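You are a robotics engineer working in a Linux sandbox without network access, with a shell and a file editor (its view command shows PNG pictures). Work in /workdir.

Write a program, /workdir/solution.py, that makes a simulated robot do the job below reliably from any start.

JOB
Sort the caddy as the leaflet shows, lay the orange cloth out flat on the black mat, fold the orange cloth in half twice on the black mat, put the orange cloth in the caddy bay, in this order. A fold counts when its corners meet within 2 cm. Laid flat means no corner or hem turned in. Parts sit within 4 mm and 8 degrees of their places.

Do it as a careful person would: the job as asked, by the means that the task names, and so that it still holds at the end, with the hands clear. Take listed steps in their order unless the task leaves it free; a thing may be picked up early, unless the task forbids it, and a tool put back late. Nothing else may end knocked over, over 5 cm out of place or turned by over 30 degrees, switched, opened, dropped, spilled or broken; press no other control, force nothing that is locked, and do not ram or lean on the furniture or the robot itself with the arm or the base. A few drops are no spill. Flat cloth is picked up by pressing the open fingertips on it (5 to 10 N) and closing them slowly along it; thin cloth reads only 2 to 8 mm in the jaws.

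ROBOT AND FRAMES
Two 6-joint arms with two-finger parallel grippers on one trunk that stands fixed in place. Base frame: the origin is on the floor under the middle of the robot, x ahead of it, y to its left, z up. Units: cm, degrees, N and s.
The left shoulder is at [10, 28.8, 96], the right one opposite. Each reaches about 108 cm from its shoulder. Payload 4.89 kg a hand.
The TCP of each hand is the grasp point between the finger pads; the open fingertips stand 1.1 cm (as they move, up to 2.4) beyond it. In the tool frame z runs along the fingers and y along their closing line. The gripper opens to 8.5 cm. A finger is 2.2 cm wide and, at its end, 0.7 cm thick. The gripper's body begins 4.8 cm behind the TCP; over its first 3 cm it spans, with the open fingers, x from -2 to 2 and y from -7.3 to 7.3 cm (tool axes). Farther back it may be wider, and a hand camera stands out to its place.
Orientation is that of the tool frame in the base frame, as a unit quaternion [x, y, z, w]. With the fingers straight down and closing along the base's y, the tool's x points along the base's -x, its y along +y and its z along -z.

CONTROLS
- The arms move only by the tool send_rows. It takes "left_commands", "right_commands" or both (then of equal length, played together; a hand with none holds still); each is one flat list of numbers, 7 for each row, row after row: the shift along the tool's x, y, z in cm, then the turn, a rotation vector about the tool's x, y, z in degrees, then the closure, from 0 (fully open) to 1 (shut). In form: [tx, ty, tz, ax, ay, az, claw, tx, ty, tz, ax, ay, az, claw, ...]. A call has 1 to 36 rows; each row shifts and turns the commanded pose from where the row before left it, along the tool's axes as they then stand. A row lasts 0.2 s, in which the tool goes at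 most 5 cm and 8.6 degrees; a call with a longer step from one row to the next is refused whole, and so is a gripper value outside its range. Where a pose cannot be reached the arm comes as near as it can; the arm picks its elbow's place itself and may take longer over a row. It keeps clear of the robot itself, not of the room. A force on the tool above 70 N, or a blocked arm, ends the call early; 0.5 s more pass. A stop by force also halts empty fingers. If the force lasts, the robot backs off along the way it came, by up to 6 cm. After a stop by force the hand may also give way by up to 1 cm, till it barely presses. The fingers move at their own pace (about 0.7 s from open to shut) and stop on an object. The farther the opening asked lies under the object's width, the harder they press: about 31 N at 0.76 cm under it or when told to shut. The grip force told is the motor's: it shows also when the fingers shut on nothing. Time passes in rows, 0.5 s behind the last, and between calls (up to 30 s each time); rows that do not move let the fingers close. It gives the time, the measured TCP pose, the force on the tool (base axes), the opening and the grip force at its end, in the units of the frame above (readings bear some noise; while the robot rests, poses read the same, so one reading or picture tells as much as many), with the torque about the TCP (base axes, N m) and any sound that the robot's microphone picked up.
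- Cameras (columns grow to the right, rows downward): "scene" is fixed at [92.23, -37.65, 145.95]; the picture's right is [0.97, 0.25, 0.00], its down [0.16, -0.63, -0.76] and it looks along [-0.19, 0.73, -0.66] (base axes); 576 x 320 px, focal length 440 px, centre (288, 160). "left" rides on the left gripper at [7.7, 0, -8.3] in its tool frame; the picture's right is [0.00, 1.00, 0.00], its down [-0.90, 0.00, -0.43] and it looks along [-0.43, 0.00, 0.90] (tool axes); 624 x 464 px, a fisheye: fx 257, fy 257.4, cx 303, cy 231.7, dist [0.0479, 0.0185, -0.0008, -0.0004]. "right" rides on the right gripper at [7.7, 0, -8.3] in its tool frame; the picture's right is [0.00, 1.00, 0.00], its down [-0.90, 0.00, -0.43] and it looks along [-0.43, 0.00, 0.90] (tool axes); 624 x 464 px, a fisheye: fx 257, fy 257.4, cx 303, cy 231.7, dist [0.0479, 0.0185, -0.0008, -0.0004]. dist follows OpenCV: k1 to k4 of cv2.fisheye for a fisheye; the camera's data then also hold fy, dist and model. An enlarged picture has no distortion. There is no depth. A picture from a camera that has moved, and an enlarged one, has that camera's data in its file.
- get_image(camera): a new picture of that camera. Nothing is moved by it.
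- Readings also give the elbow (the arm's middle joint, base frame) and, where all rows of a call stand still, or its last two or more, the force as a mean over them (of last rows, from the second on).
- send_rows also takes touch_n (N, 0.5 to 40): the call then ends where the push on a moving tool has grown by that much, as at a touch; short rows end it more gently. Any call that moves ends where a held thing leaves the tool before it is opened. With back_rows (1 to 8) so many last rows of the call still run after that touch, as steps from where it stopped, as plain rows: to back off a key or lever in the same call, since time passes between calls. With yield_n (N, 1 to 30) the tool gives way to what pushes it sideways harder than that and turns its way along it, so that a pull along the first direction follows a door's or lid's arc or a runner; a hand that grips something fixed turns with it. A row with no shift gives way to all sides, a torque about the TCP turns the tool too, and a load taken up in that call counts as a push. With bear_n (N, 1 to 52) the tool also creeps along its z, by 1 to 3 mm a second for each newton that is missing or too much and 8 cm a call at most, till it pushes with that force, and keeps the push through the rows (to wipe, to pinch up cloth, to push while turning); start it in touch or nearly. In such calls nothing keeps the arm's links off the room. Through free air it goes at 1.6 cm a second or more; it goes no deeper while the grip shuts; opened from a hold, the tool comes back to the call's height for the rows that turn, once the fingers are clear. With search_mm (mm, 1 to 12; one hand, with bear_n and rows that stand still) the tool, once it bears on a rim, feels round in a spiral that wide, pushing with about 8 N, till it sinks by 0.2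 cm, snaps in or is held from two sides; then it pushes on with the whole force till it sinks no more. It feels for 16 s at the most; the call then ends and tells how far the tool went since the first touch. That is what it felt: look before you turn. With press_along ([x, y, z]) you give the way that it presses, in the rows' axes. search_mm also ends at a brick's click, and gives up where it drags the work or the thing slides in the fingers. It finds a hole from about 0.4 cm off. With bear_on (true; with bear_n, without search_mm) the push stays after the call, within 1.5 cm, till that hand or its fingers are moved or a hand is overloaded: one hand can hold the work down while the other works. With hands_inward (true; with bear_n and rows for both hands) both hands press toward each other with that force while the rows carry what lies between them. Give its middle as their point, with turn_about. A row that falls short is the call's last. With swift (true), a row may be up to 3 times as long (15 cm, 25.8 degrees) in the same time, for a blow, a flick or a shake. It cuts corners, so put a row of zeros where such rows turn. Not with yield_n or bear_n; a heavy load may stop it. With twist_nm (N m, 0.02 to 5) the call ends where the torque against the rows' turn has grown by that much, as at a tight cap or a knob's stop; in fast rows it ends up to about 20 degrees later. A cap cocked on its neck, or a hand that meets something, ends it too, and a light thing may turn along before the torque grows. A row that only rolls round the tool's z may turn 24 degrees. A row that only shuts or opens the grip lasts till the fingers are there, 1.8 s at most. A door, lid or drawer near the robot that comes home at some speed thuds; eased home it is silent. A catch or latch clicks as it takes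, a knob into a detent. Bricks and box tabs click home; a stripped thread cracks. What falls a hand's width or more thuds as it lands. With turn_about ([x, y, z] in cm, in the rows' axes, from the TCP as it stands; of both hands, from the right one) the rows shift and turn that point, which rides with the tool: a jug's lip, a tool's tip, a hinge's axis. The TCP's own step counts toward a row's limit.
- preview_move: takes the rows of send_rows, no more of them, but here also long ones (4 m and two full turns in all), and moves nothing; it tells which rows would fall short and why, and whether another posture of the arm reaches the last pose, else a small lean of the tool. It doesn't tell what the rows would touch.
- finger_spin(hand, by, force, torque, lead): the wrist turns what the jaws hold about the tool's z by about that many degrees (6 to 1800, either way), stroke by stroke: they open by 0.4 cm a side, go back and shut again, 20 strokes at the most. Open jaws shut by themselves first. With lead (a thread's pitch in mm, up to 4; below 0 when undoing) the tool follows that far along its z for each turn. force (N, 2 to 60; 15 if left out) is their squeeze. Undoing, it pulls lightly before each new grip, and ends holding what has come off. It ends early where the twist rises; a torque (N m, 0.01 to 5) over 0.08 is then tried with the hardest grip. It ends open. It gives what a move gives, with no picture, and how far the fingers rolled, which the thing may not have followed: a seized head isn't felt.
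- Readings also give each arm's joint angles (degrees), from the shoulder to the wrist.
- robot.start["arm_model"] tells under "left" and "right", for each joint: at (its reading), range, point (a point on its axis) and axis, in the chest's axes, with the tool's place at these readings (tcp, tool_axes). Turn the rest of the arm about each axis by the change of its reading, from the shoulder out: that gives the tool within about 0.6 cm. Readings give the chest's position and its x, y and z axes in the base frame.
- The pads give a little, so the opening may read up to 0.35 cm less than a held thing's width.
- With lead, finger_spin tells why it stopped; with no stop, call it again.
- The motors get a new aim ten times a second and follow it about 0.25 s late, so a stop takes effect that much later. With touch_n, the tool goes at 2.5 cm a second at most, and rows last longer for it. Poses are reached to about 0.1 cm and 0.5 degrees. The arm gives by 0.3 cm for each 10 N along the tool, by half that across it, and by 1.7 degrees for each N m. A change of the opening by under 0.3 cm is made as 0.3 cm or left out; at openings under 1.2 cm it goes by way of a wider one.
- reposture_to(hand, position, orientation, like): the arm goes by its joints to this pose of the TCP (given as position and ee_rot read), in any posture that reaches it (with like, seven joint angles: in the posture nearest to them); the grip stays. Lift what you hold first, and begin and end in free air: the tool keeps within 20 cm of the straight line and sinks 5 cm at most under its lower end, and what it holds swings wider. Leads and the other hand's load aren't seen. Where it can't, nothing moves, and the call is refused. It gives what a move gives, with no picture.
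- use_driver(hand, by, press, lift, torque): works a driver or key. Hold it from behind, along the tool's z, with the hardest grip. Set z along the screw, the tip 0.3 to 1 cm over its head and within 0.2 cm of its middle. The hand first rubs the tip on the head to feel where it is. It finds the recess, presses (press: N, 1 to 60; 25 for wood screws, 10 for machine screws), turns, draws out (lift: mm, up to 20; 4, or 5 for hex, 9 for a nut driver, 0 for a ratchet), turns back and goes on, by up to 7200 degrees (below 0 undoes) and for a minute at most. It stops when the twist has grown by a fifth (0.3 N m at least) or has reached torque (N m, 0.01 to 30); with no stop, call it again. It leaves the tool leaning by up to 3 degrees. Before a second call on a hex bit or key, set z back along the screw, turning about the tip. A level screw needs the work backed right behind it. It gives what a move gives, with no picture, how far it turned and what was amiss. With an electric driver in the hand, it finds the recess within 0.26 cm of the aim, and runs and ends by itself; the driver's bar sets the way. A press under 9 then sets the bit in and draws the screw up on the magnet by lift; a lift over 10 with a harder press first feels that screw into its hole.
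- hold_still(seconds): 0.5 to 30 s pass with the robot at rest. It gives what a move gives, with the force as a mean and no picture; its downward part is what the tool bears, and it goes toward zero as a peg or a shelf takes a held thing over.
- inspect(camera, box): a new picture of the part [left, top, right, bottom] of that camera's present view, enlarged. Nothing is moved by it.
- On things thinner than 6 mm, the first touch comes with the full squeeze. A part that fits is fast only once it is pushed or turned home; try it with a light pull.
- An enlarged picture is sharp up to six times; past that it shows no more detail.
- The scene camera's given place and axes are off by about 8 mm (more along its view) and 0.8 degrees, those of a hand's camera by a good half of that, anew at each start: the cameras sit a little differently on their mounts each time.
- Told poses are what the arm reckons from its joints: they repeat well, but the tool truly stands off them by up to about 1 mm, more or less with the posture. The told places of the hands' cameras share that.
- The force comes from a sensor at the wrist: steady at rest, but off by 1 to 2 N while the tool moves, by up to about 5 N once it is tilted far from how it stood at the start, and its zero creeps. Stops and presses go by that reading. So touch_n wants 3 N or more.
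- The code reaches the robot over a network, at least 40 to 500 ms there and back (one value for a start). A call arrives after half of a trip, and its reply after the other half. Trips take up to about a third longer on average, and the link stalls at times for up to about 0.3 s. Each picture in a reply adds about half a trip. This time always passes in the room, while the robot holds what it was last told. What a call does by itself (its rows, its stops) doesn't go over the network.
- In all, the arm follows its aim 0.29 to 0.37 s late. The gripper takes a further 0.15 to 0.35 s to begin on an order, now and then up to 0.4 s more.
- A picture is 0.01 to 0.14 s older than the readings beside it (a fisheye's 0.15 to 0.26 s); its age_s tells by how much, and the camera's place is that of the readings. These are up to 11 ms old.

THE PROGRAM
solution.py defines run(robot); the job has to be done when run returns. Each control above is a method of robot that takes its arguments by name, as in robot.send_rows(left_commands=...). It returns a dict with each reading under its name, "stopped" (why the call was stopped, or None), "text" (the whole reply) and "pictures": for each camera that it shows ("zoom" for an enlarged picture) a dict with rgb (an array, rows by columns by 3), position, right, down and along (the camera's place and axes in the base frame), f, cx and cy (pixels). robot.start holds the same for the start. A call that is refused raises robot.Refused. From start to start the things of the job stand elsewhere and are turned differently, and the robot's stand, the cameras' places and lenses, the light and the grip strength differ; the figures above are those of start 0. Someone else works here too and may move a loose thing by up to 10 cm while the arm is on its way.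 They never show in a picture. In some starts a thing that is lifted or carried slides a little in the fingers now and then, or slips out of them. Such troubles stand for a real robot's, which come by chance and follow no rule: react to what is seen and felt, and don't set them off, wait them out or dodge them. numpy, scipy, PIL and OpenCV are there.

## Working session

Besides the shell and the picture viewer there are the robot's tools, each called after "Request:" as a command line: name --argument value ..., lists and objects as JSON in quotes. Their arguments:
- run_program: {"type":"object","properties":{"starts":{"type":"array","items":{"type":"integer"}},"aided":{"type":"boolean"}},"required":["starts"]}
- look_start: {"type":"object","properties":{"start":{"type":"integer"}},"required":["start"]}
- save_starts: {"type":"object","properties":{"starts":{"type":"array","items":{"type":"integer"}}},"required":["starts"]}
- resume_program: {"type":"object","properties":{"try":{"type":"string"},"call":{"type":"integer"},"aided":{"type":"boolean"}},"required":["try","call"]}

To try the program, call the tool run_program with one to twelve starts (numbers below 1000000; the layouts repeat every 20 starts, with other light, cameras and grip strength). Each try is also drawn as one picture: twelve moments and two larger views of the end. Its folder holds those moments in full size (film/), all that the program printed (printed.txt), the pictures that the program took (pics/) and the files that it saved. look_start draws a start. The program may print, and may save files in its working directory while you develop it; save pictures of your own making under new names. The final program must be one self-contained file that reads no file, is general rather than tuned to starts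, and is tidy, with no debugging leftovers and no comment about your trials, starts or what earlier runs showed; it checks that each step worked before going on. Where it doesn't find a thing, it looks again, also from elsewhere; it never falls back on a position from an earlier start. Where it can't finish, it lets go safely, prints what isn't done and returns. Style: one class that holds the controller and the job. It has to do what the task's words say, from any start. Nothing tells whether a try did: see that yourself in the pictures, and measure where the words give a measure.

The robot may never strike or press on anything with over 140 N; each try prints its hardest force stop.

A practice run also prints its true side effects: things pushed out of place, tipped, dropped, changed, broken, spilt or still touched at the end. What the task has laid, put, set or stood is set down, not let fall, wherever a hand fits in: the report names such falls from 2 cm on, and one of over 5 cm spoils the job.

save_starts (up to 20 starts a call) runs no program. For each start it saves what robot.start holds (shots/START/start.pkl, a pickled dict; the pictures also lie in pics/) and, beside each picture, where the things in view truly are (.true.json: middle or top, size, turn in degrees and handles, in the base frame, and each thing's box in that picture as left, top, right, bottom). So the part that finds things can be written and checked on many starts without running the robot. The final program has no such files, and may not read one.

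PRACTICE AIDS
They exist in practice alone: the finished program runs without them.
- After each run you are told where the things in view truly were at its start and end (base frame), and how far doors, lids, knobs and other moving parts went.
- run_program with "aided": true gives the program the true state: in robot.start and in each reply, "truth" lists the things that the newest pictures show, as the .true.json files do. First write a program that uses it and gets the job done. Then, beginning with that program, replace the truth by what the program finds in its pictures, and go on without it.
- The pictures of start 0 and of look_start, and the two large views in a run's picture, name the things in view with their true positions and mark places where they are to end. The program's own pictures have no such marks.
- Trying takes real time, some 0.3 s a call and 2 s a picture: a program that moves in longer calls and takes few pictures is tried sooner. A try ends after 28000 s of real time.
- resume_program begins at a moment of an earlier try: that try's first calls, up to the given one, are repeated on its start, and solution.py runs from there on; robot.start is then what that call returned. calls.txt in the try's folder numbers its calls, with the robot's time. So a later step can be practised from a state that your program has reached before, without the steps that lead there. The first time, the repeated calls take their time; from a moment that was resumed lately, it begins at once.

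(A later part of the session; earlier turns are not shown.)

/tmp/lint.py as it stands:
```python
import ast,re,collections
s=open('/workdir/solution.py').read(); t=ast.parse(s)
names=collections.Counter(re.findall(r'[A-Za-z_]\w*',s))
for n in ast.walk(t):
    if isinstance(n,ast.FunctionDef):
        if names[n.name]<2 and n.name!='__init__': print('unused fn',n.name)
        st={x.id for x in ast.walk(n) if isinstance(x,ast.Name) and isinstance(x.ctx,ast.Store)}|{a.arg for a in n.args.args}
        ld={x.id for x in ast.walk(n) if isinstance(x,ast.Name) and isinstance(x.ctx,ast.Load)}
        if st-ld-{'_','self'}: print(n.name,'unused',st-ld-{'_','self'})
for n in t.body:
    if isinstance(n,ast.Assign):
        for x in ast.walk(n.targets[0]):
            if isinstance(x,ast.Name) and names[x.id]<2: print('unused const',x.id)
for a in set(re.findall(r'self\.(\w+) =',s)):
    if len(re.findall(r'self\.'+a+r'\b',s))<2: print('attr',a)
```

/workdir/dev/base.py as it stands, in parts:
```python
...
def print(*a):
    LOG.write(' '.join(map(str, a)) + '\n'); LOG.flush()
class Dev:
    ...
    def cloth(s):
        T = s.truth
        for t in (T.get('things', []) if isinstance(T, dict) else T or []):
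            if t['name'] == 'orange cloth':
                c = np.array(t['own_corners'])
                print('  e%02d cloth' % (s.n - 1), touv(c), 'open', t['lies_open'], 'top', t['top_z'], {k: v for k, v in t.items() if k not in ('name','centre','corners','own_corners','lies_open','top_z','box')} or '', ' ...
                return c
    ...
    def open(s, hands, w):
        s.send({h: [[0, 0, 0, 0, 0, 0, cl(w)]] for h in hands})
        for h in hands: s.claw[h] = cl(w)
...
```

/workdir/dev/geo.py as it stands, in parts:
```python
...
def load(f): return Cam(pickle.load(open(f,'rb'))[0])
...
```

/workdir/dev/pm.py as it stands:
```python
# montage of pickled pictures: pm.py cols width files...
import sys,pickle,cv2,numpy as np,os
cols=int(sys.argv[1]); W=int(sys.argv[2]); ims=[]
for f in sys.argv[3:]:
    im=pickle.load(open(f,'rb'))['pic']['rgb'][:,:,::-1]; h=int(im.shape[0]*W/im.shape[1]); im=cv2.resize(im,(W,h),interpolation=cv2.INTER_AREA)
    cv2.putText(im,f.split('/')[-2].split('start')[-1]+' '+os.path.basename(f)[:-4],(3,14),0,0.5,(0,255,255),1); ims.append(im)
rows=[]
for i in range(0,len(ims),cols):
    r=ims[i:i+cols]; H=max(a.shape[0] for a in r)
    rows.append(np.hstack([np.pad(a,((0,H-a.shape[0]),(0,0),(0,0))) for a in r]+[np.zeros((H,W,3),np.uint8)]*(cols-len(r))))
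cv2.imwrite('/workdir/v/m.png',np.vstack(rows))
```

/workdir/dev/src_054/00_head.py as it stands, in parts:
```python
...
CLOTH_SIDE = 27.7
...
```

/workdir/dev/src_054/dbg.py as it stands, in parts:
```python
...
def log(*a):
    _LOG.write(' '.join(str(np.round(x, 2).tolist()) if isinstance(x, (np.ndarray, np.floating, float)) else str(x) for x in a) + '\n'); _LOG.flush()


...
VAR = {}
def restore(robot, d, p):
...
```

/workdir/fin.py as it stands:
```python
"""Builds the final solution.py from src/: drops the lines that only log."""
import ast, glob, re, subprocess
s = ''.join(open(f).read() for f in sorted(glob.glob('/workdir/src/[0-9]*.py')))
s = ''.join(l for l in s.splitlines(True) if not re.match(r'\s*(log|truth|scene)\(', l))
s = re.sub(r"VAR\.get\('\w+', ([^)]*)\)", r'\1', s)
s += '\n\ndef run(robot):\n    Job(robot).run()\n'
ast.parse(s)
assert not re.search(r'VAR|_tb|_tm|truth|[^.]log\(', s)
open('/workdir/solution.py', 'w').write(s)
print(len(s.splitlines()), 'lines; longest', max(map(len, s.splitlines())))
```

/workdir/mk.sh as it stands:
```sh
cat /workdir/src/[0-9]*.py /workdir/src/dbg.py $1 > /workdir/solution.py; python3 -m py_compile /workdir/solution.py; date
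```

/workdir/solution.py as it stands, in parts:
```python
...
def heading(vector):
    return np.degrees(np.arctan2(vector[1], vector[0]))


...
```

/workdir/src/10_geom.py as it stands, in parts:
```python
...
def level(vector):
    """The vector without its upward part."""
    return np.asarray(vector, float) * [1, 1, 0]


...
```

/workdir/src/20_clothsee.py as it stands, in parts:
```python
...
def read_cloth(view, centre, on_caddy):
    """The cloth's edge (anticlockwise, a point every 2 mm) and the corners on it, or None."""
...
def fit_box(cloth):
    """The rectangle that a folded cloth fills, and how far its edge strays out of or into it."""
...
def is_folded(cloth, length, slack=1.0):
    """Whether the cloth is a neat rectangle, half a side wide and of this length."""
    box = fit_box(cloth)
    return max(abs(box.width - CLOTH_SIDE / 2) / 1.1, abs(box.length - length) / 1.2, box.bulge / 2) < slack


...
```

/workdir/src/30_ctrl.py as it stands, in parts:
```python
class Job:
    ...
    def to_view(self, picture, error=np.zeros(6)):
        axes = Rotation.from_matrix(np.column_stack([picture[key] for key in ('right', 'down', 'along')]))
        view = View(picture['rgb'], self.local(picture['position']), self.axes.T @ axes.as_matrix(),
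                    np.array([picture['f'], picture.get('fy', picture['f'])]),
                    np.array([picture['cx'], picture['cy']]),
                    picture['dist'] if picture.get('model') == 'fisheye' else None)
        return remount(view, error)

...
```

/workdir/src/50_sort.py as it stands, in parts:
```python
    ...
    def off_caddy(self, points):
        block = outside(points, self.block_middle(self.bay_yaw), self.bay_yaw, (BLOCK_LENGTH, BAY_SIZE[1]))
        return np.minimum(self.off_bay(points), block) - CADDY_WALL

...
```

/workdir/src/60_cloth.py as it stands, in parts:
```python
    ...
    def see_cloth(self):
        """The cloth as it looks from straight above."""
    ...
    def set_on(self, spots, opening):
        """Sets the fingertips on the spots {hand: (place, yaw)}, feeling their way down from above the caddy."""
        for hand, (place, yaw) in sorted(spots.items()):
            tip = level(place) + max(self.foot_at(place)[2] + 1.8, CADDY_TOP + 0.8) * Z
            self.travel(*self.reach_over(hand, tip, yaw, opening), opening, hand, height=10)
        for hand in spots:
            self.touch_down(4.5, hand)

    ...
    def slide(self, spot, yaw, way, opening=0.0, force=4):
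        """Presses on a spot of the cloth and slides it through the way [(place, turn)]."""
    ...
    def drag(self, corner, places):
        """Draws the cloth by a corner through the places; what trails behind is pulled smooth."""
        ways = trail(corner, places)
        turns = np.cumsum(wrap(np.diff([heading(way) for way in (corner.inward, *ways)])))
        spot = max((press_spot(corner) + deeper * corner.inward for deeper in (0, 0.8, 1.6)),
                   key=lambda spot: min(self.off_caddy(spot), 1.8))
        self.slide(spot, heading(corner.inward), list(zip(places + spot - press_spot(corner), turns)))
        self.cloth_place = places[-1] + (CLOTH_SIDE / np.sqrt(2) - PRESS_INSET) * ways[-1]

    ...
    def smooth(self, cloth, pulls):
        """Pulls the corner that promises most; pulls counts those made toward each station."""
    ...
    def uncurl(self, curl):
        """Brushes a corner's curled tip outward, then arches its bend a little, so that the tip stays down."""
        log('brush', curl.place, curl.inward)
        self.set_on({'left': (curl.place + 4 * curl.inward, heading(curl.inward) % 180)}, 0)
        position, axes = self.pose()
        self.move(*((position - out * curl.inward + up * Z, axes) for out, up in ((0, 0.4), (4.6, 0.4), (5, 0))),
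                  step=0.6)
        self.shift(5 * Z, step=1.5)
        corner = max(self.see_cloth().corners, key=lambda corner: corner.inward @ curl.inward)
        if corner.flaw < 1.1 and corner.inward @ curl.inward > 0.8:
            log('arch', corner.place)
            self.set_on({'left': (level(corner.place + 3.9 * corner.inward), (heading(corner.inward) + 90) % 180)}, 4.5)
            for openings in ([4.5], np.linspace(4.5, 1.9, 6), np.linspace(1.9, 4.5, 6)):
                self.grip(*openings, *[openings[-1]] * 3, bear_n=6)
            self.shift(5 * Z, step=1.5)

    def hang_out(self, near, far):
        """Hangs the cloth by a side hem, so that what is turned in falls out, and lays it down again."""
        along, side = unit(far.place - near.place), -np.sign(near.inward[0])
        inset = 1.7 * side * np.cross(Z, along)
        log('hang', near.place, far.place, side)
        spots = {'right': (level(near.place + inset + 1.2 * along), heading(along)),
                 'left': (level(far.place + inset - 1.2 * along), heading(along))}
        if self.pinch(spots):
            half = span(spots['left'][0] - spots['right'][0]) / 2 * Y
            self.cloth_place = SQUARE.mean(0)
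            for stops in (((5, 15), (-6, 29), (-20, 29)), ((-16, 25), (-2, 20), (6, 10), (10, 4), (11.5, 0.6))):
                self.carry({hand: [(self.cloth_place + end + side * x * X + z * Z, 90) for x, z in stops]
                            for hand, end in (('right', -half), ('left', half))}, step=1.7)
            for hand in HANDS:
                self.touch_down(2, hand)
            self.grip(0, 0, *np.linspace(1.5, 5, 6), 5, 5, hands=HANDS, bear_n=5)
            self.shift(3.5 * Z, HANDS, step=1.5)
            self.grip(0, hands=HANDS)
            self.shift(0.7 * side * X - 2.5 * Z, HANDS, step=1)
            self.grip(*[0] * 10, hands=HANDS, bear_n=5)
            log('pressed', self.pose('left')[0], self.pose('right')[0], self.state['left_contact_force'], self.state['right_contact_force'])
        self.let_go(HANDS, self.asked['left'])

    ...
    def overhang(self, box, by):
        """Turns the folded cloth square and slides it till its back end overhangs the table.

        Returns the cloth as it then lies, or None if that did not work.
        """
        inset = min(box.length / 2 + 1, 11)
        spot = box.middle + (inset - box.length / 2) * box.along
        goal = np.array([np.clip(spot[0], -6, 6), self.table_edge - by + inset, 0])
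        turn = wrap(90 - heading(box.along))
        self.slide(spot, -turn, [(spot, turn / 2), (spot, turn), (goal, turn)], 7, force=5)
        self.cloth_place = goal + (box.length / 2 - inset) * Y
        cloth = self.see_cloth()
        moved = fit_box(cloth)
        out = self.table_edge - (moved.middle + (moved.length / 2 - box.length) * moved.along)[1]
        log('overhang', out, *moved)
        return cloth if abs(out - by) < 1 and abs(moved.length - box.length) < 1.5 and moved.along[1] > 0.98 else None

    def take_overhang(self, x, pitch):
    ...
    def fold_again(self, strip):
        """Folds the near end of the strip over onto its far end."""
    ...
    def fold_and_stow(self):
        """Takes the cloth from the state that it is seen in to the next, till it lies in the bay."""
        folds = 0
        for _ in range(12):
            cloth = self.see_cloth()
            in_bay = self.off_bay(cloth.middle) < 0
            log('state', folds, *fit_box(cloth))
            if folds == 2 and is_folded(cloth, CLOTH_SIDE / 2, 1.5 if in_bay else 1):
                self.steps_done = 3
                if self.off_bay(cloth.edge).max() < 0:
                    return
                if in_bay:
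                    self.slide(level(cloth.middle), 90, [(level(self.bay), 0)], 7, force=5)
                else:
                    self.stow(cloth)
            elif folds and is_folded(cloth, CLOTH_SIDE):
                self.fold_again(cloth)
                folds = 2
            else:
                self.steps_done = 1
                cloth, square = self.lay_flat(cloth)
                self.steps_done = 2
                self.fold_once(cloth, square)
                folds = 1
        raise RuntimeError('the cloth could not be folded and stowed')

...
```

```bash
cd /workdir && python3 /tmp/sum.py runs/069_start6[2-79] runs/069_start7* | cut -c1-330; grep -A400 "LOOSE" runs/069_start68/log.txt | grep -v "true" | sed 's/ t [0-9.]* wall.*//; s/, 0.15\]/]/g' | tr -d '\n' | sed 's/  #[0-9]* pic /\n/g; s/ left     cloth area//g' | cut -c1-175
```

```text
62: y b w g r p p LOOSE [] | A0.31 flank | A0.46 sweep | A0.78 pull1 | A0.77 pull3 | A0.98 pull2 | A1.0 c0 | A1.0 c1 | A1.01 S0.6 | A1.01 P0.29/0.29 | A0.51 [13.83x27.58 b0.99] | A0.5 o1.99 E0.29 | A0.26 [13.88x13.86 b0.62] | A0.24 o2.83 E0.43 | A0.25 [13.63x13.77 b0.43] DONE
63: y b w g r p p LOOSE [] | A0.31 flank | A0.47 sweep | A0.76 pull1 | A0.8 pull3 | A1.01 c1 | A1.01 S0.6 | A1.02 P0.27/0.27 | A0.52 [13.92x27.75 b0.86] #310 STOP stopped in row 3 (left hand): the held thing left the tool; the comman | A0.5 o2.2 E0.23 | A0.26 [13.79x13.94 b0.57] | A0.25 o2.71 E0.43 | A0.25 [13.62x13.89 b0.67] DO
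64: y b w g r p p LOOSE [] | A0.31 flank | A0.44 sweep | A0.77 pull1 | A0.77 pull3 | A1.0 c1 | A1.0 S0.6 | A1.01 P0.29/0.29 | A0.51 [13.78x27.63 b0.89] | A0.5 o2.09 E0.25 | A0.26 [13.76x13.8 b0.74] | A0.24 o2.89 E0.43 | A0.25 [13.49x13.81 b0.47] DONE
65: y b w g r p p LOOSE [] | A0.32 flank | A0.46 sweep | A0.79 pull1 | A0.78 pull3 | A1.01 c1 | A1.01 S0.6 | A1.02 P0.25/0.29 | A0.51 [13.87x27.63 b0.88] | A0.51 o2.01 E0.25 | A0.26 [13.86x13.96 b0.54] | A0.26 o2.13 E0.4 | A0.25 [13.63x13.62 b0.52] DONE
66: y b w g down-0.06,0:0.77 r p #173 STOP stopped in row 7 (left hand): the held thing left the tool; the comman lying? [30.28, -6.97, 0.5] [3.15, 1.57] -0.0 lying? [30.28, -6.95, 0.5] [3.14, 1.57] -0.0 p p LOOSE [] | A0.31 flank | A0.46 sweep | A0.79 pull1 | A0.78 pull3 | A1.0 c1 | A1.01 S0.6 | A1.01 P0.28/0.28 | A0.51 [13.84x
67: y b w g r p lying? [28.01, -6.04, 0.5] [1.57, 3.14] 90.0 lying? [27.97, -6.07, 0.5] [3.09, 1.57] -0.0 p down-0.06,0:2.07 down-0.2,0:2.1 down0.08,0:0.11 p LOOSE [] | A0.31 flank | A0.45 sweep | A0.79 pull1 | A0.78 pull3 | A1.0 c1 | A1.0 S0.6 | A1.01 P0.29/0.25 | A0.51 [13.8x27.52 b0.95] | A0.5 o2.08 E0.29 | A0.25 [13.77x13.63
69: y b w g r p down-0.06,0:0.61 p LOOSE [] | A0.31 flank | A0.47 sweep | A0.73 pull1 | A0.73 pull3 | A1.0 c1 | A1.01 S0.6 | A1.02 P0.28/0.25 | A0.51 [13.89x27.63 b0.86] | A0.5 o2.14 E0.25 | A0.26 [13.75x13.88 b0.5] | A0.25 o2.6 E0.43 | A0.25 [13.62x13.75 b0.62] DONE
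70: y b down-0.06,0:0.65 w g r p p LOOSE [] | A0.31 flank | A0.45 sweep | A0.76 pull1 | A0.8 pull3 | A1.0 c1 | A1.01 S0.6 | A1.02 P0.33/0.22 | A0.51 [13.84x27.69 b0.86] | A0.5 o2.01 E0.3 | A0.26 [13.87x13.88 b0.6] | A0.25 o2.68 E0.44 | A0.25 [13.74x13.86 b0.48] DONE
71: y b w g r p p LOOSE [] | A0.31 flank | A0.47 sweep | A0.77 pull1 | A0.81 pull3 | A1.0 c1 | A1.01 S0.6 | A1.02 P0.29/0.29 | A0.51 [13.87x27.72 b0.94] | A0.5 o2.06 E0.23 | A0.26 [13.84x13.87 b0.63] | A0.25 o2.79 E0.41 | A0.25 [13.62x13.85 b0.62] DONE
72: y b w g r p down-0.06,0:0.51 p LOOSE [] | A0.31 flank | A0.49 sweep | A0.77 pull1 | A0.8 pull3 | A1.0 c1 | A1.01 P0.29/0.24 | A0.51 [13.86x27.52 b1.04] | A0.5 o1.95 E0.24 | A0.26 [13.75x13.69 b0.75] | A0.25 o2.43 E0.4 | A0.25 [13.58x13.56 b0.6] DONE
73: y b w g r p p LOOSE [] | A0.32 flank | A0.46 sweep | A0.77 pull1 | A0.78 pull3 | A0.97 pull2 | A1.01 c0 | A1.01 c1 | A1.02 S0.83 | A1.01 P0.29/0.29 | A0.51 [13.81x27.66 b0.91] | A0.51 o2.02 E0.26 | A0.27 [14.0x14.02 b0.46] | A0.25 o2.75 E0.38 | A0.26 [13.64x13.75 b0.5] DONE
LOOSE []
p056 0.31 [28.16, 15.22, -0.05] corners [31.6, 7.2]:5.4 [35.5, 10.0]:3.5 [37.9, 16.7]:3.3 [35.3, 23.9]:1.6 [19.8, 22.2]:3.7 [17.9, 16.7]:5.8 [21.3, 7.7]:2.4state 0 [28.39, 15.
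p057 0.45 [22.9, 16.11, -0.05] corners [35.3, 12.9]:2.4 [27.9, 27.3]:0.7 [8.0, 21.8]:1.2 [15.0, 11.0]:5.9 [22.1, 5.5]:2.6sweep [8.04, 21.83, -0.05]
p058 0.75 [-3.52, 1.53] corners [8.0, -6.5]:1.9 [9.5, 13.6]:0.3 [-18.2, 9.1]:0.8 [-13.7, -14.8]:0.9pull 1 [8.04, -6.54] 7.3
p059 0.75 [4.03, -6.97] corners [14.8, -17.6]:1.6 [17.5, 2.6]:0.4 [-8.7, 4.0]:0.5 [-9.7, -19.6]:1.1pull 3 [-8.72, 4.02] 10.64
p060 1.01 [-2.82, 0.68] corners [8.7, -15.3]:0.3 [12.8, 12.3]:0.3 [-15.1, 15.9]:0.3 [-18.8, -11.8]:0.4centre 1
p061 1.01 [-0.33, -1.0] corners [-14.3, -16.2]:0.4 [13.9, -14.9]:0.4 [12.8, 13.4]:0.4 [-14.9, 12.0]:0.5stretch [13.85, -14.93] 0.6  forces [0.6, -1.2, 3.0] [-0.5, 1.7, 3.3]
p062 1.02 [-0.19, -1.11] corners [-14.1, -16.3]:0.4 [14.2, -15.3]:0.4 [12.9, 13.3]:0.4 [-15.1, 12.0]:0.5  shear 0.06  pinch ('right', [-0.2, -13.9, 3.1], 0.31) ('left', [-0.9,
p063 0.51 [4.79, -0.7] corners [-2.3, -15.5]:0.3 [12.0, -14.5]:0.4 [11.7, 14.3]:0.2 [-2.2, 12.7]:0.4state 1 [4.8, -0.64, 0.0] [-0.02, 1.0, 0.0] 13.84 27.57 0.88strip [4.8, -0.
p064 0.49 [4.87, -7.84] corners [11.5, -21.1]:0.7 [12.2, 6.2]:0.2 [-1.7, 5.3]:0.4 [-2.2, -22.0]:0.7overhang 2.17 [4.9, -7.7, 0.0] [0.01, 1.0, 0.0] 13.96 26.06 1.4
p065 0.49 [4.89, -7.83] corners [-2.0, -21.7]:0.9 [11.6, -21.2]:0.7 [12.2, 6.1]:0.3 [-1.7, 5.3]:0.3state 2 [4.91, -7.73, 0.0] [0.01, 1.0, 0.0] 13.96 26.04 1.28pull 3 [-1.71, 5
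p066 0.51 [-8.7, 5.06] corners [-14.3, -10.4]:0.4 [-0.3, -8.1]:0.4 [-3.0, 20.7]:0.4 [-16.7, 18.0]:0.3pull 1 [-0.33, -8.06] 11.11
p067 0.51 [5.14, -5.58] corners [2.1, -21.7]:0.4 [15.8, -17.3]:0.3 [8.1, 10.6]:0.3 [-5.0, 5.8]:0.4pull 2 [8.09, 10.65] 9.32
p068 0.51 [9.3, 2.96] corners [3.7, -12.6]:0.2 [17.7, -10.2]:0.4 [15.0, 18.6]:0.4 [1.2, 16.0]:0.4pull 0 [3.65, -12.56] 11.39
p069 0.52 [-4.35, -6.55] corners [-3.9, -22.3]:0.3 [8.4, 3.9]:0.3 [-4.7, 8.8]:0.3 [-17.0, -17.1]:0.4hang [-3.94, -22.28] [8.38, 3.9] 1.0  pinch ('right', [-5.0, -20.5, 3.0], 0
p070 0.46 [6.89, -1.27] corners [11.4, -15.8]:0.5 [15.1, 12.3]:0.4 [1.2, 12.2]:0.5 [-1.0, -15.6]:0.5pull 3 [1.18, 12.23] 10.86
p071 0.48 [-6.4, 6.8] corners [-8.1, -9.4]:0.3 [4.0, -4.6]:0.5 [-4.6, 22.7]:0.4 [-17.0, 17.7]:0.3pull 1 [3.96, -4.59] 10.72
p072 0.48 [5.92, -4.98] corners [3.0, -20.8]:0.5 [15.8, -17.2]:0.5 [8.7, 10.9]:0.3 [-4.3, 6.3]:0.3pull 2 [8.67, 10.87] 8.76
p073 0.49 [9.86, 3.22] corners [4.9, -12.4]:0.4 [17.7, -10.2]:0.5 [15.1, 18.6]:0.3 [1.4, 15.8]:0.3pull 0 [4.89, -12.38] 11.12
p074 0.5 [-4.12, -6.47] corners [-4.2, -22.0]:0.4 [8.1, 4.1]:0.3 [-4.6, 8.9]:0.4 [-16.9, -16.9]:0.5pull 2 [8.07, 4.1] 7.17
p075 left
p076 0.5 [-3.7, -6.01] corners [-3.3, -21.5]:0.4 [8.4, 5.0]:0.3 [-4.7, 9.3]:0.3 [-16.2, -16.6]:0.4pull 2 [8.37, 4.97] 3.23
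p077 0.5 [5.62, 4.93] corners [9.1, -10.3]:0.3 [15.3, 18.0]:0.4 [1.4, 19.7]:0.6 [-4.6, -8.1]:0.3pull 0 [-4.56, -8.08] 7.26
p078 0.5 [-5.55, -4.98] corners [-3.5, -20.4]:0.4 [5.1, 7.1]:0.3 [-8.1, 10.1]:0.3 [-16.8, -17.1]:0.6hang [-3.53, -20.42] [5.11, 7.13] 1.0  pinch ('right', [-4.8, -18.7, 3.2], 
p079 0.45 [6.38, -2.01] corners [12.8, -15.1]:0.4 [12.0, 13.1]:3.2 [1.3, 12.5]:0.4 [-0.4, -15.7]:0.4pull 3 [1.3, 12.54] 10.97
p080 0.47 [-6.61, 6.26] corners [-7.9, -9.3]:0.3 [4.8, -2.9]:0.3 [-7.0, 22.4]:3.8 [-17.2, 17.7]:0.4pull 1 [4.79, -2.9] 11.23
p081 0.47 [6.1, -5.67] corners [1.9, -20.6]:0.5 [15.6, -17.2]:0.3 [8.8, 11.1]:2.3 [-2.4, 7.4]:0.4pull 3 [-2.39, 7.38] 7.11
p082 0.47 [-7.25, 5.48] corners [-9.9, -10.0]:0.3 [3.4, -4.9]:0.3 [-6.2, 21.8]:3.4 [-16.8, 17.8]:0.3pull 1 [3.4, -4.88] 7.27
p083 0.47 [5.82, -5.79] corners [1.8, -20.8]:0.4 [15.5, -17.2]:0.3 [8.3, 11.0]:2.2 [-2.9, 7.2]:0.4hang [1.8, -20.81] [-2.87, 7.18] -1.0  pinch ('right', [3.3, -19.3, 3.1], 0.3
p084 0.9 [-3.73, -0.04] corners [-14.0, -14.2]:1.6 [9.3, -14.2]:0.4 [7.4, 14.3]:0.3 [-18.5, 12.7]:1.2pull 2 [7.39, 14.33] 7.13
p085 1.01 [1.22, 4.98] corners [14.1, -10.2]:0.3 [15.3, 18.4]:0.4 [-12.0, 18.8]:0.7 [-12.8, -9.1]:0.4centre 0
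p086 1.01 [-1.41, 1.05] corners [-13.4, -15.3]:0.3 [13.8, -11.6]:0.4 [10.4, 16.4]:0.3 [-16.3, 13.1]:0.4centre 1
p087 1.01 [-0.2, -0.65] corners [-13.7, -15.6]:0.3 [13.7, -15.0]:0.4 [12.9, 13.6]:0.3 [-14.3, 12.6]:0.3  shear 0.16  pinch ('right', [0.0, -13.4, 3.1], 0.28) ('left', [-0.6, 1
p088 0.51 [5.27, -0.32] corners [12.4, -14.4]:0.3 [12.0, 14.6]:0.3 [-1.6, 13.2]:0.4 [-1.6, -15.0]:0.3state 1 [5.23, -0.26, 0.0] [-0.01, 1.0, 0.0] 13.89 27.59 0.86strip [5.23, 
p089 0.51 [5.28, -8.13] corners [12.0, -22.4]:0.3 [12.3, 6.6]:0.2 [-1.4, 5.4]:0.3 [-1.6, -22.5]:0.8overhang 1.89 [5.24, -8.08, 0.0] [0.01, 1.0, 0.0] 13.83 27.43 0.82  edge gri
p090 0.26 [5.35, -1.22] corners [-2.1, -8.5]:0.3 [12.5, -7.8]:0.4 [12.4, 6.4]:1.2 [-1.4, 6.0]:0.5state 2 [5.4, -1.26, 0.0] [0.0, 1.0, 0.0] 13.75 13.87 0.62
p091 leftbay again [-0.03, -0.03, 0.0] 0.82
p092 0.25 [5.63, -15.47] corners [12.3, -22.8]:0.5 [12.6, -8.3]:0.4 [-1.5, -9.2]:0.3 [-0.7, -22.4]:0.7overhang 2.47 [5.46, -15.46, 0.0] [0.0, 1.0, 0.0] 13.87 13.59 0.61  edge 
p093 0.25 [28.35, -5.11, 0.65] corners [35.0, -12.1]:0.4 [35.6, 2.3]:0.4 [21.5, 1.4]:0.3 [21.5, -12.6]:0.8state 2 [28.29, -5.11, 0.0] [0.0, 1.0, 0.0] 13.41 13.88 0.5DONE
```

```bash
cd /workdir && python3 dev/pm.py 3 500 runs/069_start68/p063.pkl runs/069_start68/p064.pkl runs/069_start68/p089.pkl; grep -h "^overhang" runs/0[456]*/log.txt | awk '{ if ($(NF-1)>20) print $2, $(NF-2), $(NF-1), $NF}' | sort -k3 -n | head -12; grep -n "p06[34]" runs/069_start68/log.txt; grep -B1 -A3 "#310 STOP" runs/069_start63/log.txt | cut -c1-200
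```

```text
2.03 13.97 24.9 2.14
2.17 13.96 26.06 1.4
2.05 13.76 26.51 1.09
2.02 13.86 26.7 0.95
2.02 13.76 26.88 0.91
1.99 13.76 26.89 0.84
2.1 13.76 27.0 0.9
2.0 13.58 27.01 1.1
1.85 13.76 27.08 0.65
2.08 13.76 27.11 0.99
2.2 13.89 27.11 0.81
1.96 13.74 27.12 0.82
180:  #360 pic p063 left
184:  #368 pic p064 left
strip [5.37, -0.7, 0.0] [-0.04, 1.0, 0.0] 13.92 27.75 0.86 28.28
  #310 STOP stopped in row 3 (left hand): the held thing left the tool; the comman
  #313 pic p054 left
     cloth area 0.5 [5.56, -8.14, 0.15] corners [-1.3, -22.3]:0.5 [12.5, -22.2]:0.4 [12.5, 6.5]:0.2 [-1.5, 5.3]:0.4 t 553.5 wall 3124
overhang 2.2 [5.5, -8.06, 0.0] [-0.01, 1.0, 0.0] 13.89 27.11 0.81
```

View /workdir/v/m.png

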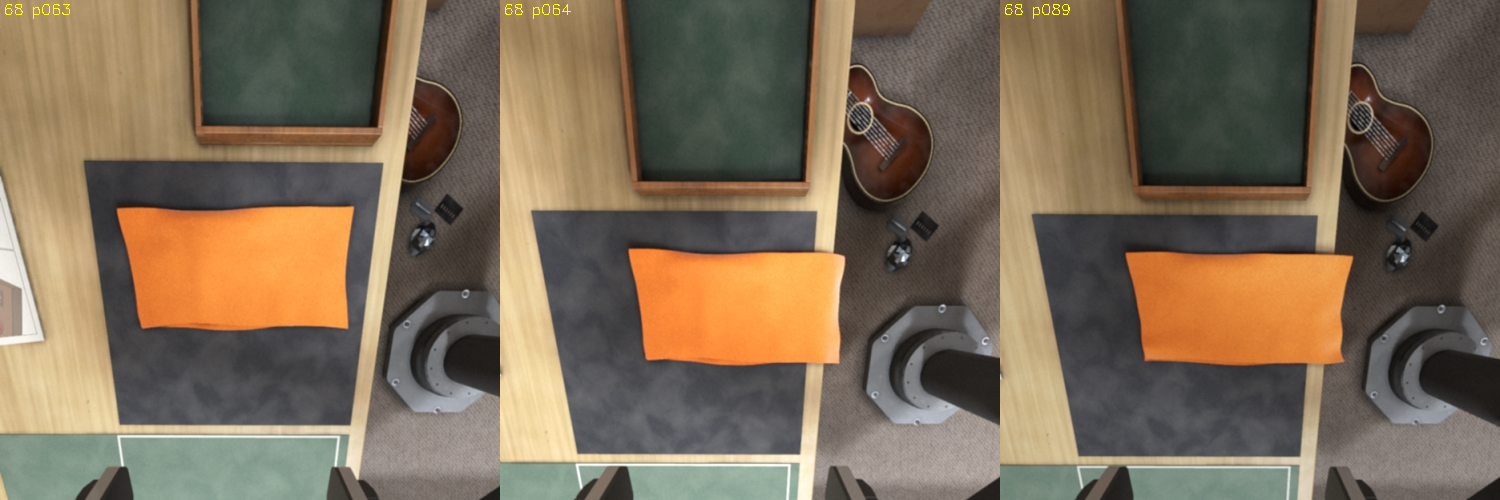

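```bash
cd /workdir && cat fin.py | grep -n VAR; grep -l " 24.9 2.14" runs/*/log.txt; python3 - <<'E'
p='src/60_cloth.py'; s=open(p).read()
s=s.replace('''        Returns the cloth as it then lies, or None if that did not work.
''','''        Returns the cloth as it then lies, or None if that did not work. An end that droops looks short.
''')
s=s.replace('''        return cloth if abs(out - by) < 1 and abs(moved.length - box.length) < 1.5 and moved.along[1] > 0.98 else None
''','''        return cloth if abs(out - by) < 1 and -2 < moved.length - box.length < 1.5 and moved.along[1] > 0.98 else None
''')
s=s.replace('''        folds = 0
        for _ in range(12):
''','''        folds = VAR.get('folds', 0)
        for _ in range(16):
''')
s=s.replace('''            if folds == 2 and is_folded(cloth, CLOTH_SIDE / 2, 1.5 if in_bay else 1):''','''            if folds and cloth.edge[:, 1].min() < self.table_edge + 0.5:
                log('draw back')
                self.slide(level(cloth.middle), 0, [(level(cloth.middle) + 6 * Y, 0)], 7, force=5)
            elif folds == 2 and is_folded(cloth, CLOTH_SIDE / 2, 1.5 if in_bay else 1):''')
open(p,'w').write(s)
E
cat > /tmp/run.py <<'E'


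def run(robot):
    j = restore(robot, '069_start68', 'p064')
    try:
        j.state = robot.send_rows(left_commands=[0.0] * 7); j.cloth_place = np.array([5., -8, 0])
        D = _pk.load(open('/workdir/runs/069_start68/p063.pkl', 'rb')); v = j.to_view(D['pic'], j.mount_error)
        v = v._replace(rgb=np.clip(v.rgb * j.gains, 0, 255).astype(np.uint8))
        strip = read_cloth(v, 0.15 * Z, lambda p: j.off_caddy(p) < 1)
        j.overhang = lambda box, by: j.see_cloth()
        j.fold_again(strip)
        log('state', 2, *fit_box(j.see_cloth()))
    except Exception:
        log(_tb.format_exc()[-600:])
E
sh mk.sh /tmp/run.py
```

```text
5:s = re.sub(r"VAR\.get\('\w+', ([^)]*)\)", r'\1', s)
8:assert not re.search(r'VAR|_tb|_tm|truth|[^.]log\(', s)
runs/043_start39/log.txt
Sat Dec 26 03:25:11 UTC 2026
```

Request:
resume_program --try "069_start68" --call 368 --aided true

```text
start 68: the program ran to its end; ended at 660 s after 16 calls; force stops 0; side effects: none; picture: runs/070_start68/film.png
truly, at the start (base frame, cm): blue guitar polish bottle middle [83.8, 27.0, 79.1], turned -45.0 degrees; yellow fretboard oil bottle middle [88.5, 22.3, 78.6], turned -45.0 degrees; green string cleaner bottle middle [77.4, 25.2, 78.1], turned -45.0 degrees; white nut lubricant bottle middle [86.8, 15.9, 77.6], turned -45.0 degrees; red wax pot middle [75.7, 18.9, 76.5], turned -45.0 degrees; purple coarse fret eraser middle [80.4, 14.2, 76.7], turned -45.0 degrees; pink fine fret eraser middle [82.1, 20.6, 76.7], turned -45.0 degrees; orange cloth middle [96.6, 35.7, 75.6], its own corners [[96.6, 45.8, 74.1], [87.1, 35.0, 74.1], [99.2, 26.5, 74.1], [108.1, 36.4, 74.2]], 32% lying open; black mat top [66.5, 44.6, 74.2], turned -45.0 degrees; caddy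 bay top [82.1, 20.6, 74.7], turned -45.0 degrees; care kit caddy middle [86.3, 16.3, 75.3], turned -45.0 degrees
truly, at the end (base frame, cm): blue guitar polish bottle middle [95.6, 16.3, 79.1], turned -45.0 degrees; yellow fretboard oil bottle middle [100.0, 11.9, 78.6], turned -45.0 degrees; green string cleaner bottle middle [91.8, 12.4, 78.1], turned -45.0 degrees; white nut lubricant bottle middle [96.8, 8.6, 77.6], turned -45.0 degrees; red wax pot middle [86.9, 7.7, 76.5], turned -45.0 degrees; pink fine fret eraser middle [90.6, 2.5, 76.7], turned -45.0 degrees; orange cloth middle [68.9, 40.3, 74.7], its own corners [[68.9, 50.1, 74.5], [69.0, 49.5, 75.3], [69.2, 49.5, 74.3], [69.0, 49.4, 74.4]], 28% lying open; black mat top [66.5, 44.6, 74.2], turned -45.0 degrees; caddy bay top [82.1, 20.6, 74.7], turned -45.0 degrees
```

```bash
cd /workdir && d=$(ls -d runs/* | tail -1); grep -v "pic p" $d/log.txt | cut -c1-135; python3 dev/pm.py 2 400 $d/p00[12].pkl
```

```text
strip [4.79, -0.64, 0.0] [-0.01, 1.0, 0.0] 13.89 27.57 0.89 27.85
     true cloth [[-2.4, -22.4, -1.2], [-1.9, -21.8, -1.7], [-1.6, 5.2, 0.3], [-1.7, 5.1, 0.4]] 0.51 1.3
     cloth area 0.49 [4.9, -7.94, 0.15] corners [11.7, -21.3]:0.7 [12.3, 6.2]:0.3 [-1.7, 5.3]:0.4 [-2.1, -21.9]:0.3 t 626.3 wall 6653
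  edge grip 0.28 [0.5, 0.9, -0.9]
  fold 2 0.28
  released [0.3, 0.1, 1.3]
     true cloth [[-2.3, 5.6, 0.5], [-1.8, 5.3, 1.3], [-1.7, 5.4, 0.3], [-1.7, 5.2, 0.4]] 0.28 2.0
     cloth area 0.26 [4.99, -1.49, 0.15] corners [12.0, -8.2]:0.2 [12.4, 6.0]:1.5 [-2.1, 5.6]:0.4 [-2.6, -8.7]:0.2 t 659.9 wall 6753
state 2 [5.05, -1.51, 0.0] [0.0, 1.0, 0.0] 13.88 13.79 0.62
```

```bash
cd /workdir && cat > /tmp/run.py <<'E'


def run(robot):
    j = restore(robot, '069_start68', 'p064')
    try:
        j.state = robot.send_rows(left_commands=[0.0] * 7); j.cloth_place = np.array([5., -8, 0])
        VAR.update(folds=2, tries=2)
        j.fold_and_stow(); log('DONE')
    except Exception:
        log(_tb.format_exc()[-600:])
E
sh mk.sh /tmp/run.py; grep -B9 -A3 " 24.9 2.14" runs/043_start39/log.txt | cut -c1-170
```

```text
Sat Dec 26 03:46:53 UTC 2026
  fold 1 0.28 0.28
  #361 pic p067 left
     true cloth [[-2.0, -15.9, 0.4], [-1.5, -15.1, 0.2], [-1.1, 12.8, 0.2], [-1.3, 12.2, 0.3]] 0.53 1.3
     cloth area 0.52 [5.41, -1.35, 0.15] corners [12.5, -15.4]:0.3 [12.7, 13.5]:0.3 [-1.3, 12.9]:0.4 [-2.0, -16.3]:0.4 t 747.3 wall 4789
state 1 [5.43, -1.23, 0.0] [0.01, 1.0, 0.0] 14.04 27.7 1.17
strip [5.43, -1.23, 0.0] [0.01, 1.0, 0.0] 14.04 27.7 1.17 [[-14.94, 13.92], [-13.94, 14.53]]
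  #369 pic p068 left
     true cloth [[-2.0, -22.7, -0.9], [-1.4, -21.7, -1.2], [-1.3, 5.8, 0.2], [-1.4, 5.1, 0.3]] 0.53 1.4
     cloth area 0.45 [5.15, -6.54, 0.15] corners [12.3, -17.1]:0.2 [12.4, 6.7]:0.3 [-1.6, 5.9]:0.4 [-1.5, -20.3]:0.7 t 764.1 wall 4828
overhang 2.03 [5.27, -6.83, 0.0] [0.0, 1.0, 0.0] 13.97 24.9 2.14
  #372 pic p069 left
     true cloth [[-2.0, -22.7, -0.9], [-1.4, -21.7, -1.2], [-1.3, 5.8, 0.2], [-1.4, 5.1, 0.3]] 0.53 1.4
     cloth area 0.46 [5.15, -6.67, 0.15] corners [-1.4, -20.3]:0.5 [8.4, -19.3]:2.6 [12.3, -17.1]:0.5 [12.4, 6.6]:0.3 [-1.5, 5.8]:0.4 t 767.9 wall 4835
```

Request:
resume_program --try "069_start68" --call 368 --aided true

```text
start 68: the program ran to its end; ended at 771 s after 63 calls; force stops 0; side effects: none; picture: runs/071_start68/film.png
truly, at the start (base frame, cm): blue guitar polish bottle middle [83.8, 27.0, 79.1], turned -45.0 degrees; yellow fretboard oil bottle middle [88.5, 22.3, 78.6], turned -45.0 degrees; green string cleaner bottle middle [77.4, 25.2, 78.1], turned -45.0 degrees; white nut lubricant bottle middle [86.8, 15.9, 77.6], turned -45.0 degrees; red wax pot middle [75.7, 18.9, 76.5], turned -45.0 degrees; purple coarse fret eraser middle [80.4, 14.2, 76.7], turned -45.0 degrees; pink fine fret eraser middle [82.1, 20.6, 76.7], turned -45.0 degrees; orange cloth middle [96.6, 35.7, 75.6], its own corners [[96.6, 45.8, 74.1], [87.1, 35.0, 74.1], [99.2, 26.5, 74.1], [108.1, 36.4, 74.2]], 32% lying open; black mat top [66.5, 44.6, 74.2], turned -45.0 degrees; caddy bay top [82.1, 20.6, 74.7], turned -45.0 degrees; care kit caddy middle [86.3, 16.3, 75.3], turned -45.0 degrees
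truly, at the end (base frame, cm): blue guitar polish bottle middle [95.6, 16.3, 79.1], turned -45.0 degrees; yellow fretboard oil bottle middle [100.0, 11.9, 78.6], turned -45.0 degrees; green string cleaner bottle middle [91.8, 12.4, 78.1], turned -45.0 degrees; white nut lubricant bottle middle [96.8, 8.6, 77.6], turned -45.0 degrees; red wax pot middle [86.9, 7.7, 76.5], turned -45.0 degrees; purple coarse fret eraser middle [93.6, 5.6, 76.7], turned -45.0 degrees; pink fine fret eraser middle [90.6, 2.5, 76.7], turned -45.0 degrees; orange cloth middle [83.0, 20.6, 75.2], its own corners [[82.9, 10.8, 75.1], [83.2, 11.6, 75.9], [82.6, 11.4, 74.8], [82.9, 11.4, 74.9]], 28% lying open; black mat top [66.5, 44.6, 74.2], turned -45.0 degrees; caddy bay top [82.1, 20.6, 74.7], turned -45.0 degrees; care kit caddy middle [86.3, 16.3, 75.3], turned -45.0 degrees
```

```bash
cd /workdir && d=$(ls -d runs/* | tail -1); python3 /tmp/sum.py $d
```

```text
68: | A0.49(m0.9) [13.93x26.33 b1.03] draw back | A0.52(m0.6) [13.87x27.68 b1.01] | A0.49(m0.9) o2.09 E0.28 | A0.26(m1.2) [13.89x13.73 b0.62] | A0.25(m1.7) o2.34 E0.43 | A0.25(m1.3) [13.62x13.75 b0.5] DONE
```

```bash
cd /workdir && python3 - <<'E'
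p='src/60_cloth.py'; s=open(p).read()
s=s.replace('''            self.set_on({'left': (level(corner.place + 3.9 * corner.inward), (heading(corner.inward) + 90) % 180)}, 4.5)
''','''            crease = level(corner.place + 3.9 * corner.inward)
            self.set_on({'left': (crease, (heading(corner.inward) + 90) % 180)}, 4.5)
''')
s=s.replace('''"""Brushes a corner's curled tip outward, then arches its bend a little, so that the tip stays down."""''','''"""Brushes a corner's curled tip outward, then arches its crease a little, so that the tip stays down."""''')
s=s.replace('''        """Hangs the cloth by a side hem, so that what is turned in falls out, and lays it down again."""
''','''        """Hangs the cloth by a side hem, so that what is turned in falls out, and lays it down again.

        The pinched corners are then pressed flat.
        """
''')
s=s.replace('''        """Draws the cloth by a corner through the places; what trails behind is pulled smooth."""
''','''        """Draws the cloth by a corner through the places; what trails behind is pulled smooth.

        A corner that lies against the caddy is pressed farther in, where the fingers have room.
        """
''')
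open(p,'w').write(s)
E
python3 fin.py; python3 /tmp/lint.py; awk 'length>116' solution.py; grep -n -i "start [0-9]\|trial\|earlier run\|pickle\|open(\|log(" solution.py; wc solution.py; sed -n '/def set_on/,/def pinch/p; /def drag/,/def fetch/p; /def uncurl/,/def shake_out/p; /def lay_flat/,/def fold_once/p; /def fold_and_stow/,$p' solution.py
```

```text
1381 lines; longest 118
is_black unused {'places'}
is_lined unused {'places'}
in_block unused {'rgb'}
    hue, saturation, brightness = cv2.split(cv2.cvtColor(cv2.blur(rgb, (3, 3)).astype(np.float32), cv2.COLOR_RGB2HSV))
            for stops in (((0, 15), (-7, 17), (-15, 14.5)), ((-11, 11.5), (1, 10.2), (5.5, 6.5), (9, 3), (11, 0.6))):
        return cloth if abs(out - by) < 1 and -2 < moved.length - box.length < 1.5 and moved.along[1] > 0.98 else None
        self.move(*(self.edge_pose(level(tip) + share * stroke + height * Z, pitch) for share, height, pitch in arc),
186:    logs = cv2.GaussianBlur(np.log(rgb + np.float32(15)), (0, 0), 1.0)
341:    shade = np.log(rgb[..., 1:].sum(2) + 10.0)
 1381  8355 68885 solution.py
    def set_on(self, spots, opening):
        """Sets the fingertips on the spots {hand: (place, yaw)}, feeling their way down from above the caddy."""
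        for hand, (place, yaw) in sorted(spots.items()):
            tip = level(place) + max(self.foot_at(place)[2] + 1.8, CADDY_TOP + 0.8) * Z
            self.travel(*self.reach_over(hand, tip, yaw, opening), opening, hand, height=10)
        for hand in spots:
            self.touch_down(4.5, hand)

    def pinch(self, spots, width=5.0):
    def drag(self, corner, places):
        """Draws the cloth by a corner through the places; what trails behind is pulled smooth.

        A corner that lies against the caddy is pressed farther in, where the fingers have room.
        """
        ways = trail(corner, places)
        turns = np.cumsum(wrap(np.diff([heading(way) for way in (corner.inward, *ways)])))
        spot = max((press_spot(corner) + deeper * corner.inward for deeper in (0, 0.8, 1.6)),
                   key=lambda spot: min(self.off_caddy(spot), 1.8))
        self.slide(spot, heading(corner.inward), list(zip(places + spot - press_spot(corner), turns)))
        self.cloth_place = places[-1] + (CLOTH_SIDE / np.sqrt(2) - PRESS_INSET) * ways[-1]

    def fetch(self, cloth):
    def uncurl(self, curl):
        """Brushes a corner's curled tip outward, then arches its crease a little, so that the tip stays down."""
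        self.set_on({'left': (curl.place + 4 * curl.inward, heading(curl.inward) % 180)}, 0)
        position, axes = self.pose()
        self.move(*((position - out * curl.inward + up * Z, axes) for out, up in ((0, 0.4), (4.6, 0.4), (5, 0))),
                  step=0.6)
        self.shift(5 * Z, step=1.5)
        corner = max(self.see_cloth().corners, key=lambda corner: corner.inward @ curl.inward)
        if corner.flaw < 1.1 and corner.inward @ curl.inward > 0.8:
            crease = level(corner.place + 3.9 * corner.inward)
            self.set_on({'left': (crease, (heading(corner.inward) + 90) % 180)}, 4.5)
            for openings in ([4.5], np.linspace(4.5, 1.9, 6), np.linspace(1.9, 4.5, 6)):
                self.grip(*openings, *[openings[-1]] * 3, bear_n=6)
            self.shift(5 * Z, step=1.5)

    def hang_out(self, near, far):
        """Hangs the cloth by a side hem, so that what is turned in falls out, and lays it down again.

        The pinched corners are then pressed flat.
        """
        along, side = unit(far.place - near.place), -np.sign(near.inward[0])
        inset = 1.7 * side * np.cross(Z, along)
        spots = {'right': (level(near.place + inset + 1.2 * along), heading(along)),
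                 'left': (level(far.place + inset - 1.2 * along), heading(along))}
        if self.pinch(spots):
            half = span(spots['left'][0] - spots['right'][0]) / 2 * Y
            self.cloth_place = SQUARE.mean(0)
            for stops in (((5, 15), (-6, 29), (-20, 29)), ((-16, 25), (-2, 20), (6, 10), (10, 4), (11.5, 0.6))):
                self.carry({hand: [(self.cloth_place + end + side * x * X + z * Z, 90) for x, z in stops]
                            for hand, end in (('right', -half), ('left', half))}, step=1.7)
            for hand in HANDS:
                self.touch_down(2, hand)
            self.grip(0, 0, *np.linspace(1.5, 5, 6), 5, 5, hands=HANDS, bear_n=5)
            self.shift(3.5 * Z, HANDS, step=1.5)
            self.grip(0, hands=HANDS)
            self.shift(0.7 * side * X - 2.5 * Z, HANDS, step=1)
            self.grip(*[0] * 10, hands=HANDS, bear_n=5)
        self.let_go(HANDS, self.asked['left'])

    def shake_out(self, cloth):
    def lay_flat(self, cloth):
        """Works on the cloth till it lies flat and square on the mat; returns it and its corners."""
        pulls, curls, best, stalled, stretches = np.zeros(4), 0, 0, 0, 0
        for _ in range(40):
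            square = find_square(cloth)
            stalled = 0 if square or cloth.area > 1.03 * best else stalled + 1
            best = max(best, cloth.area)
            curl = find_curl(cloth) if curls < 2 else None
            hem = find_side_hem(cloth) if stalled > 2 else None
            if square and is_centred(cloth, square):
                if shear(square) < 0.25 + 0.4 * stretches:
                    return cloth, square
                self.stretch(square)
                stretches += 1
            elif square:
                self.centre(square)
            elif curl and self.off_caddy(curl.place) > 2.5:
                self.uncurl(curl)
                curls, stalled = curls + 1, 0
            elif hem and (hem[0].place[1] > -12 or not -18 < hem[0].place[0] < 15.5):
                self.drag(hem[0], SQUARE[[int(hem[0].inward[0] < 0)]])
            elif hem:
                self.hang_out(*hem)
                pulls, curls, best = 0 * pulls, 0, 0
            elif self.off_caddy(cloth.middle) < 0 or stalled > 6:
                self.shake_out(cloth)
                pulls, curls, best = 0 * pulls, 0, 0
            elif cloth.middle[0] > MAT_SIZE[0] / 2 or not self.smooth(cloth, pulls):
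                self.fetch(cloth)
            cloth = self.see_cloth()
        raise RuntimeError('the cloth would not lie flat')

    # ------------------------------------------------------------ folding

    def fold_once(self, cloth, square):
    def fold_and_stow(self):
        """Takes the cloth from the state that it is seen in to the next, till it lies in the bay."""
        folds = 0
        for _ in range(16):
            cloth = self.see_cloth()
            in_bay = self.off_bay(cloth.middle) < 0
            if folds and cloth.edge[:, 1].min() < self.table_edge + 0.5:
                self.slide(level(cloth.middle), 0, [(level(cloth.middle) + 6 * Y, 0)], 7, force=5)
            elif folds == 2 and is_folded(cloth, CLOTH_SIDE / 2, 1.5 if in_bay else 1):
                self.steps_done = 3
                if self.off_bay(cloth.edge).max() < 0:
                    return
                if in_bay:
                    self.slide(level(cloth.middle), 90, [(level(self.bay), 0)], 7, force=5)
                else:
                    self.stow(cloth)
            elif folds and is_folded(cloth, CLOTH_SIDE):
                self.fold_again(cloth)
                folds = 2
            else:
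                self.steps_done = 1
                cloth, square = self.lay_flat(cloth)
                self.steps_done = 2
                self.fold_once(cloth, square)
                folds = 1
        raise RuntimeError('the cloth could not be folded and stowed')

    def withdraw(self):
        """Sets down whatever the hands still hold and lifts them clear."""
        for hand in HANDS:
            self.set_down(hand)
        for hand in HANDS:
            self.grip(min(self.opening(hand) + 2, FULL_OPENING), hands=[hand])
            if self.pose(hand)[0][2] < 20:
                self.back_off(hand)

    def run(self):
        try:
            self.survey()
            self.sort_caddy()
            self.fold_and_stow()
        except (RuntimeError, self.robot.Refused) as trouble:
            print('Stopped: %s. Not done: %s.' % (trouble, ', '.join(STEPS[self.steps_done:])))
            self.withdraw()
        else:
            print('The caddy is sorted, and the folded cloth lies in its bay.')


def run(robot):
    Job(robot).run()
```

```bash
cd /workdir && cp solution.py dev/final_072.py && cp -r src dev/src_072 && wc solution.py && python3 /tmp/lint.py; python3 -c "import ast;ast.parse(open('/workdir/solution.py').read());print('ok')"
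```

```text
 1381  8355 68885 solution.py
is_black unused {'places'}
is_lined unused {'places'}
in_block unused {'rgb'}
ok
```

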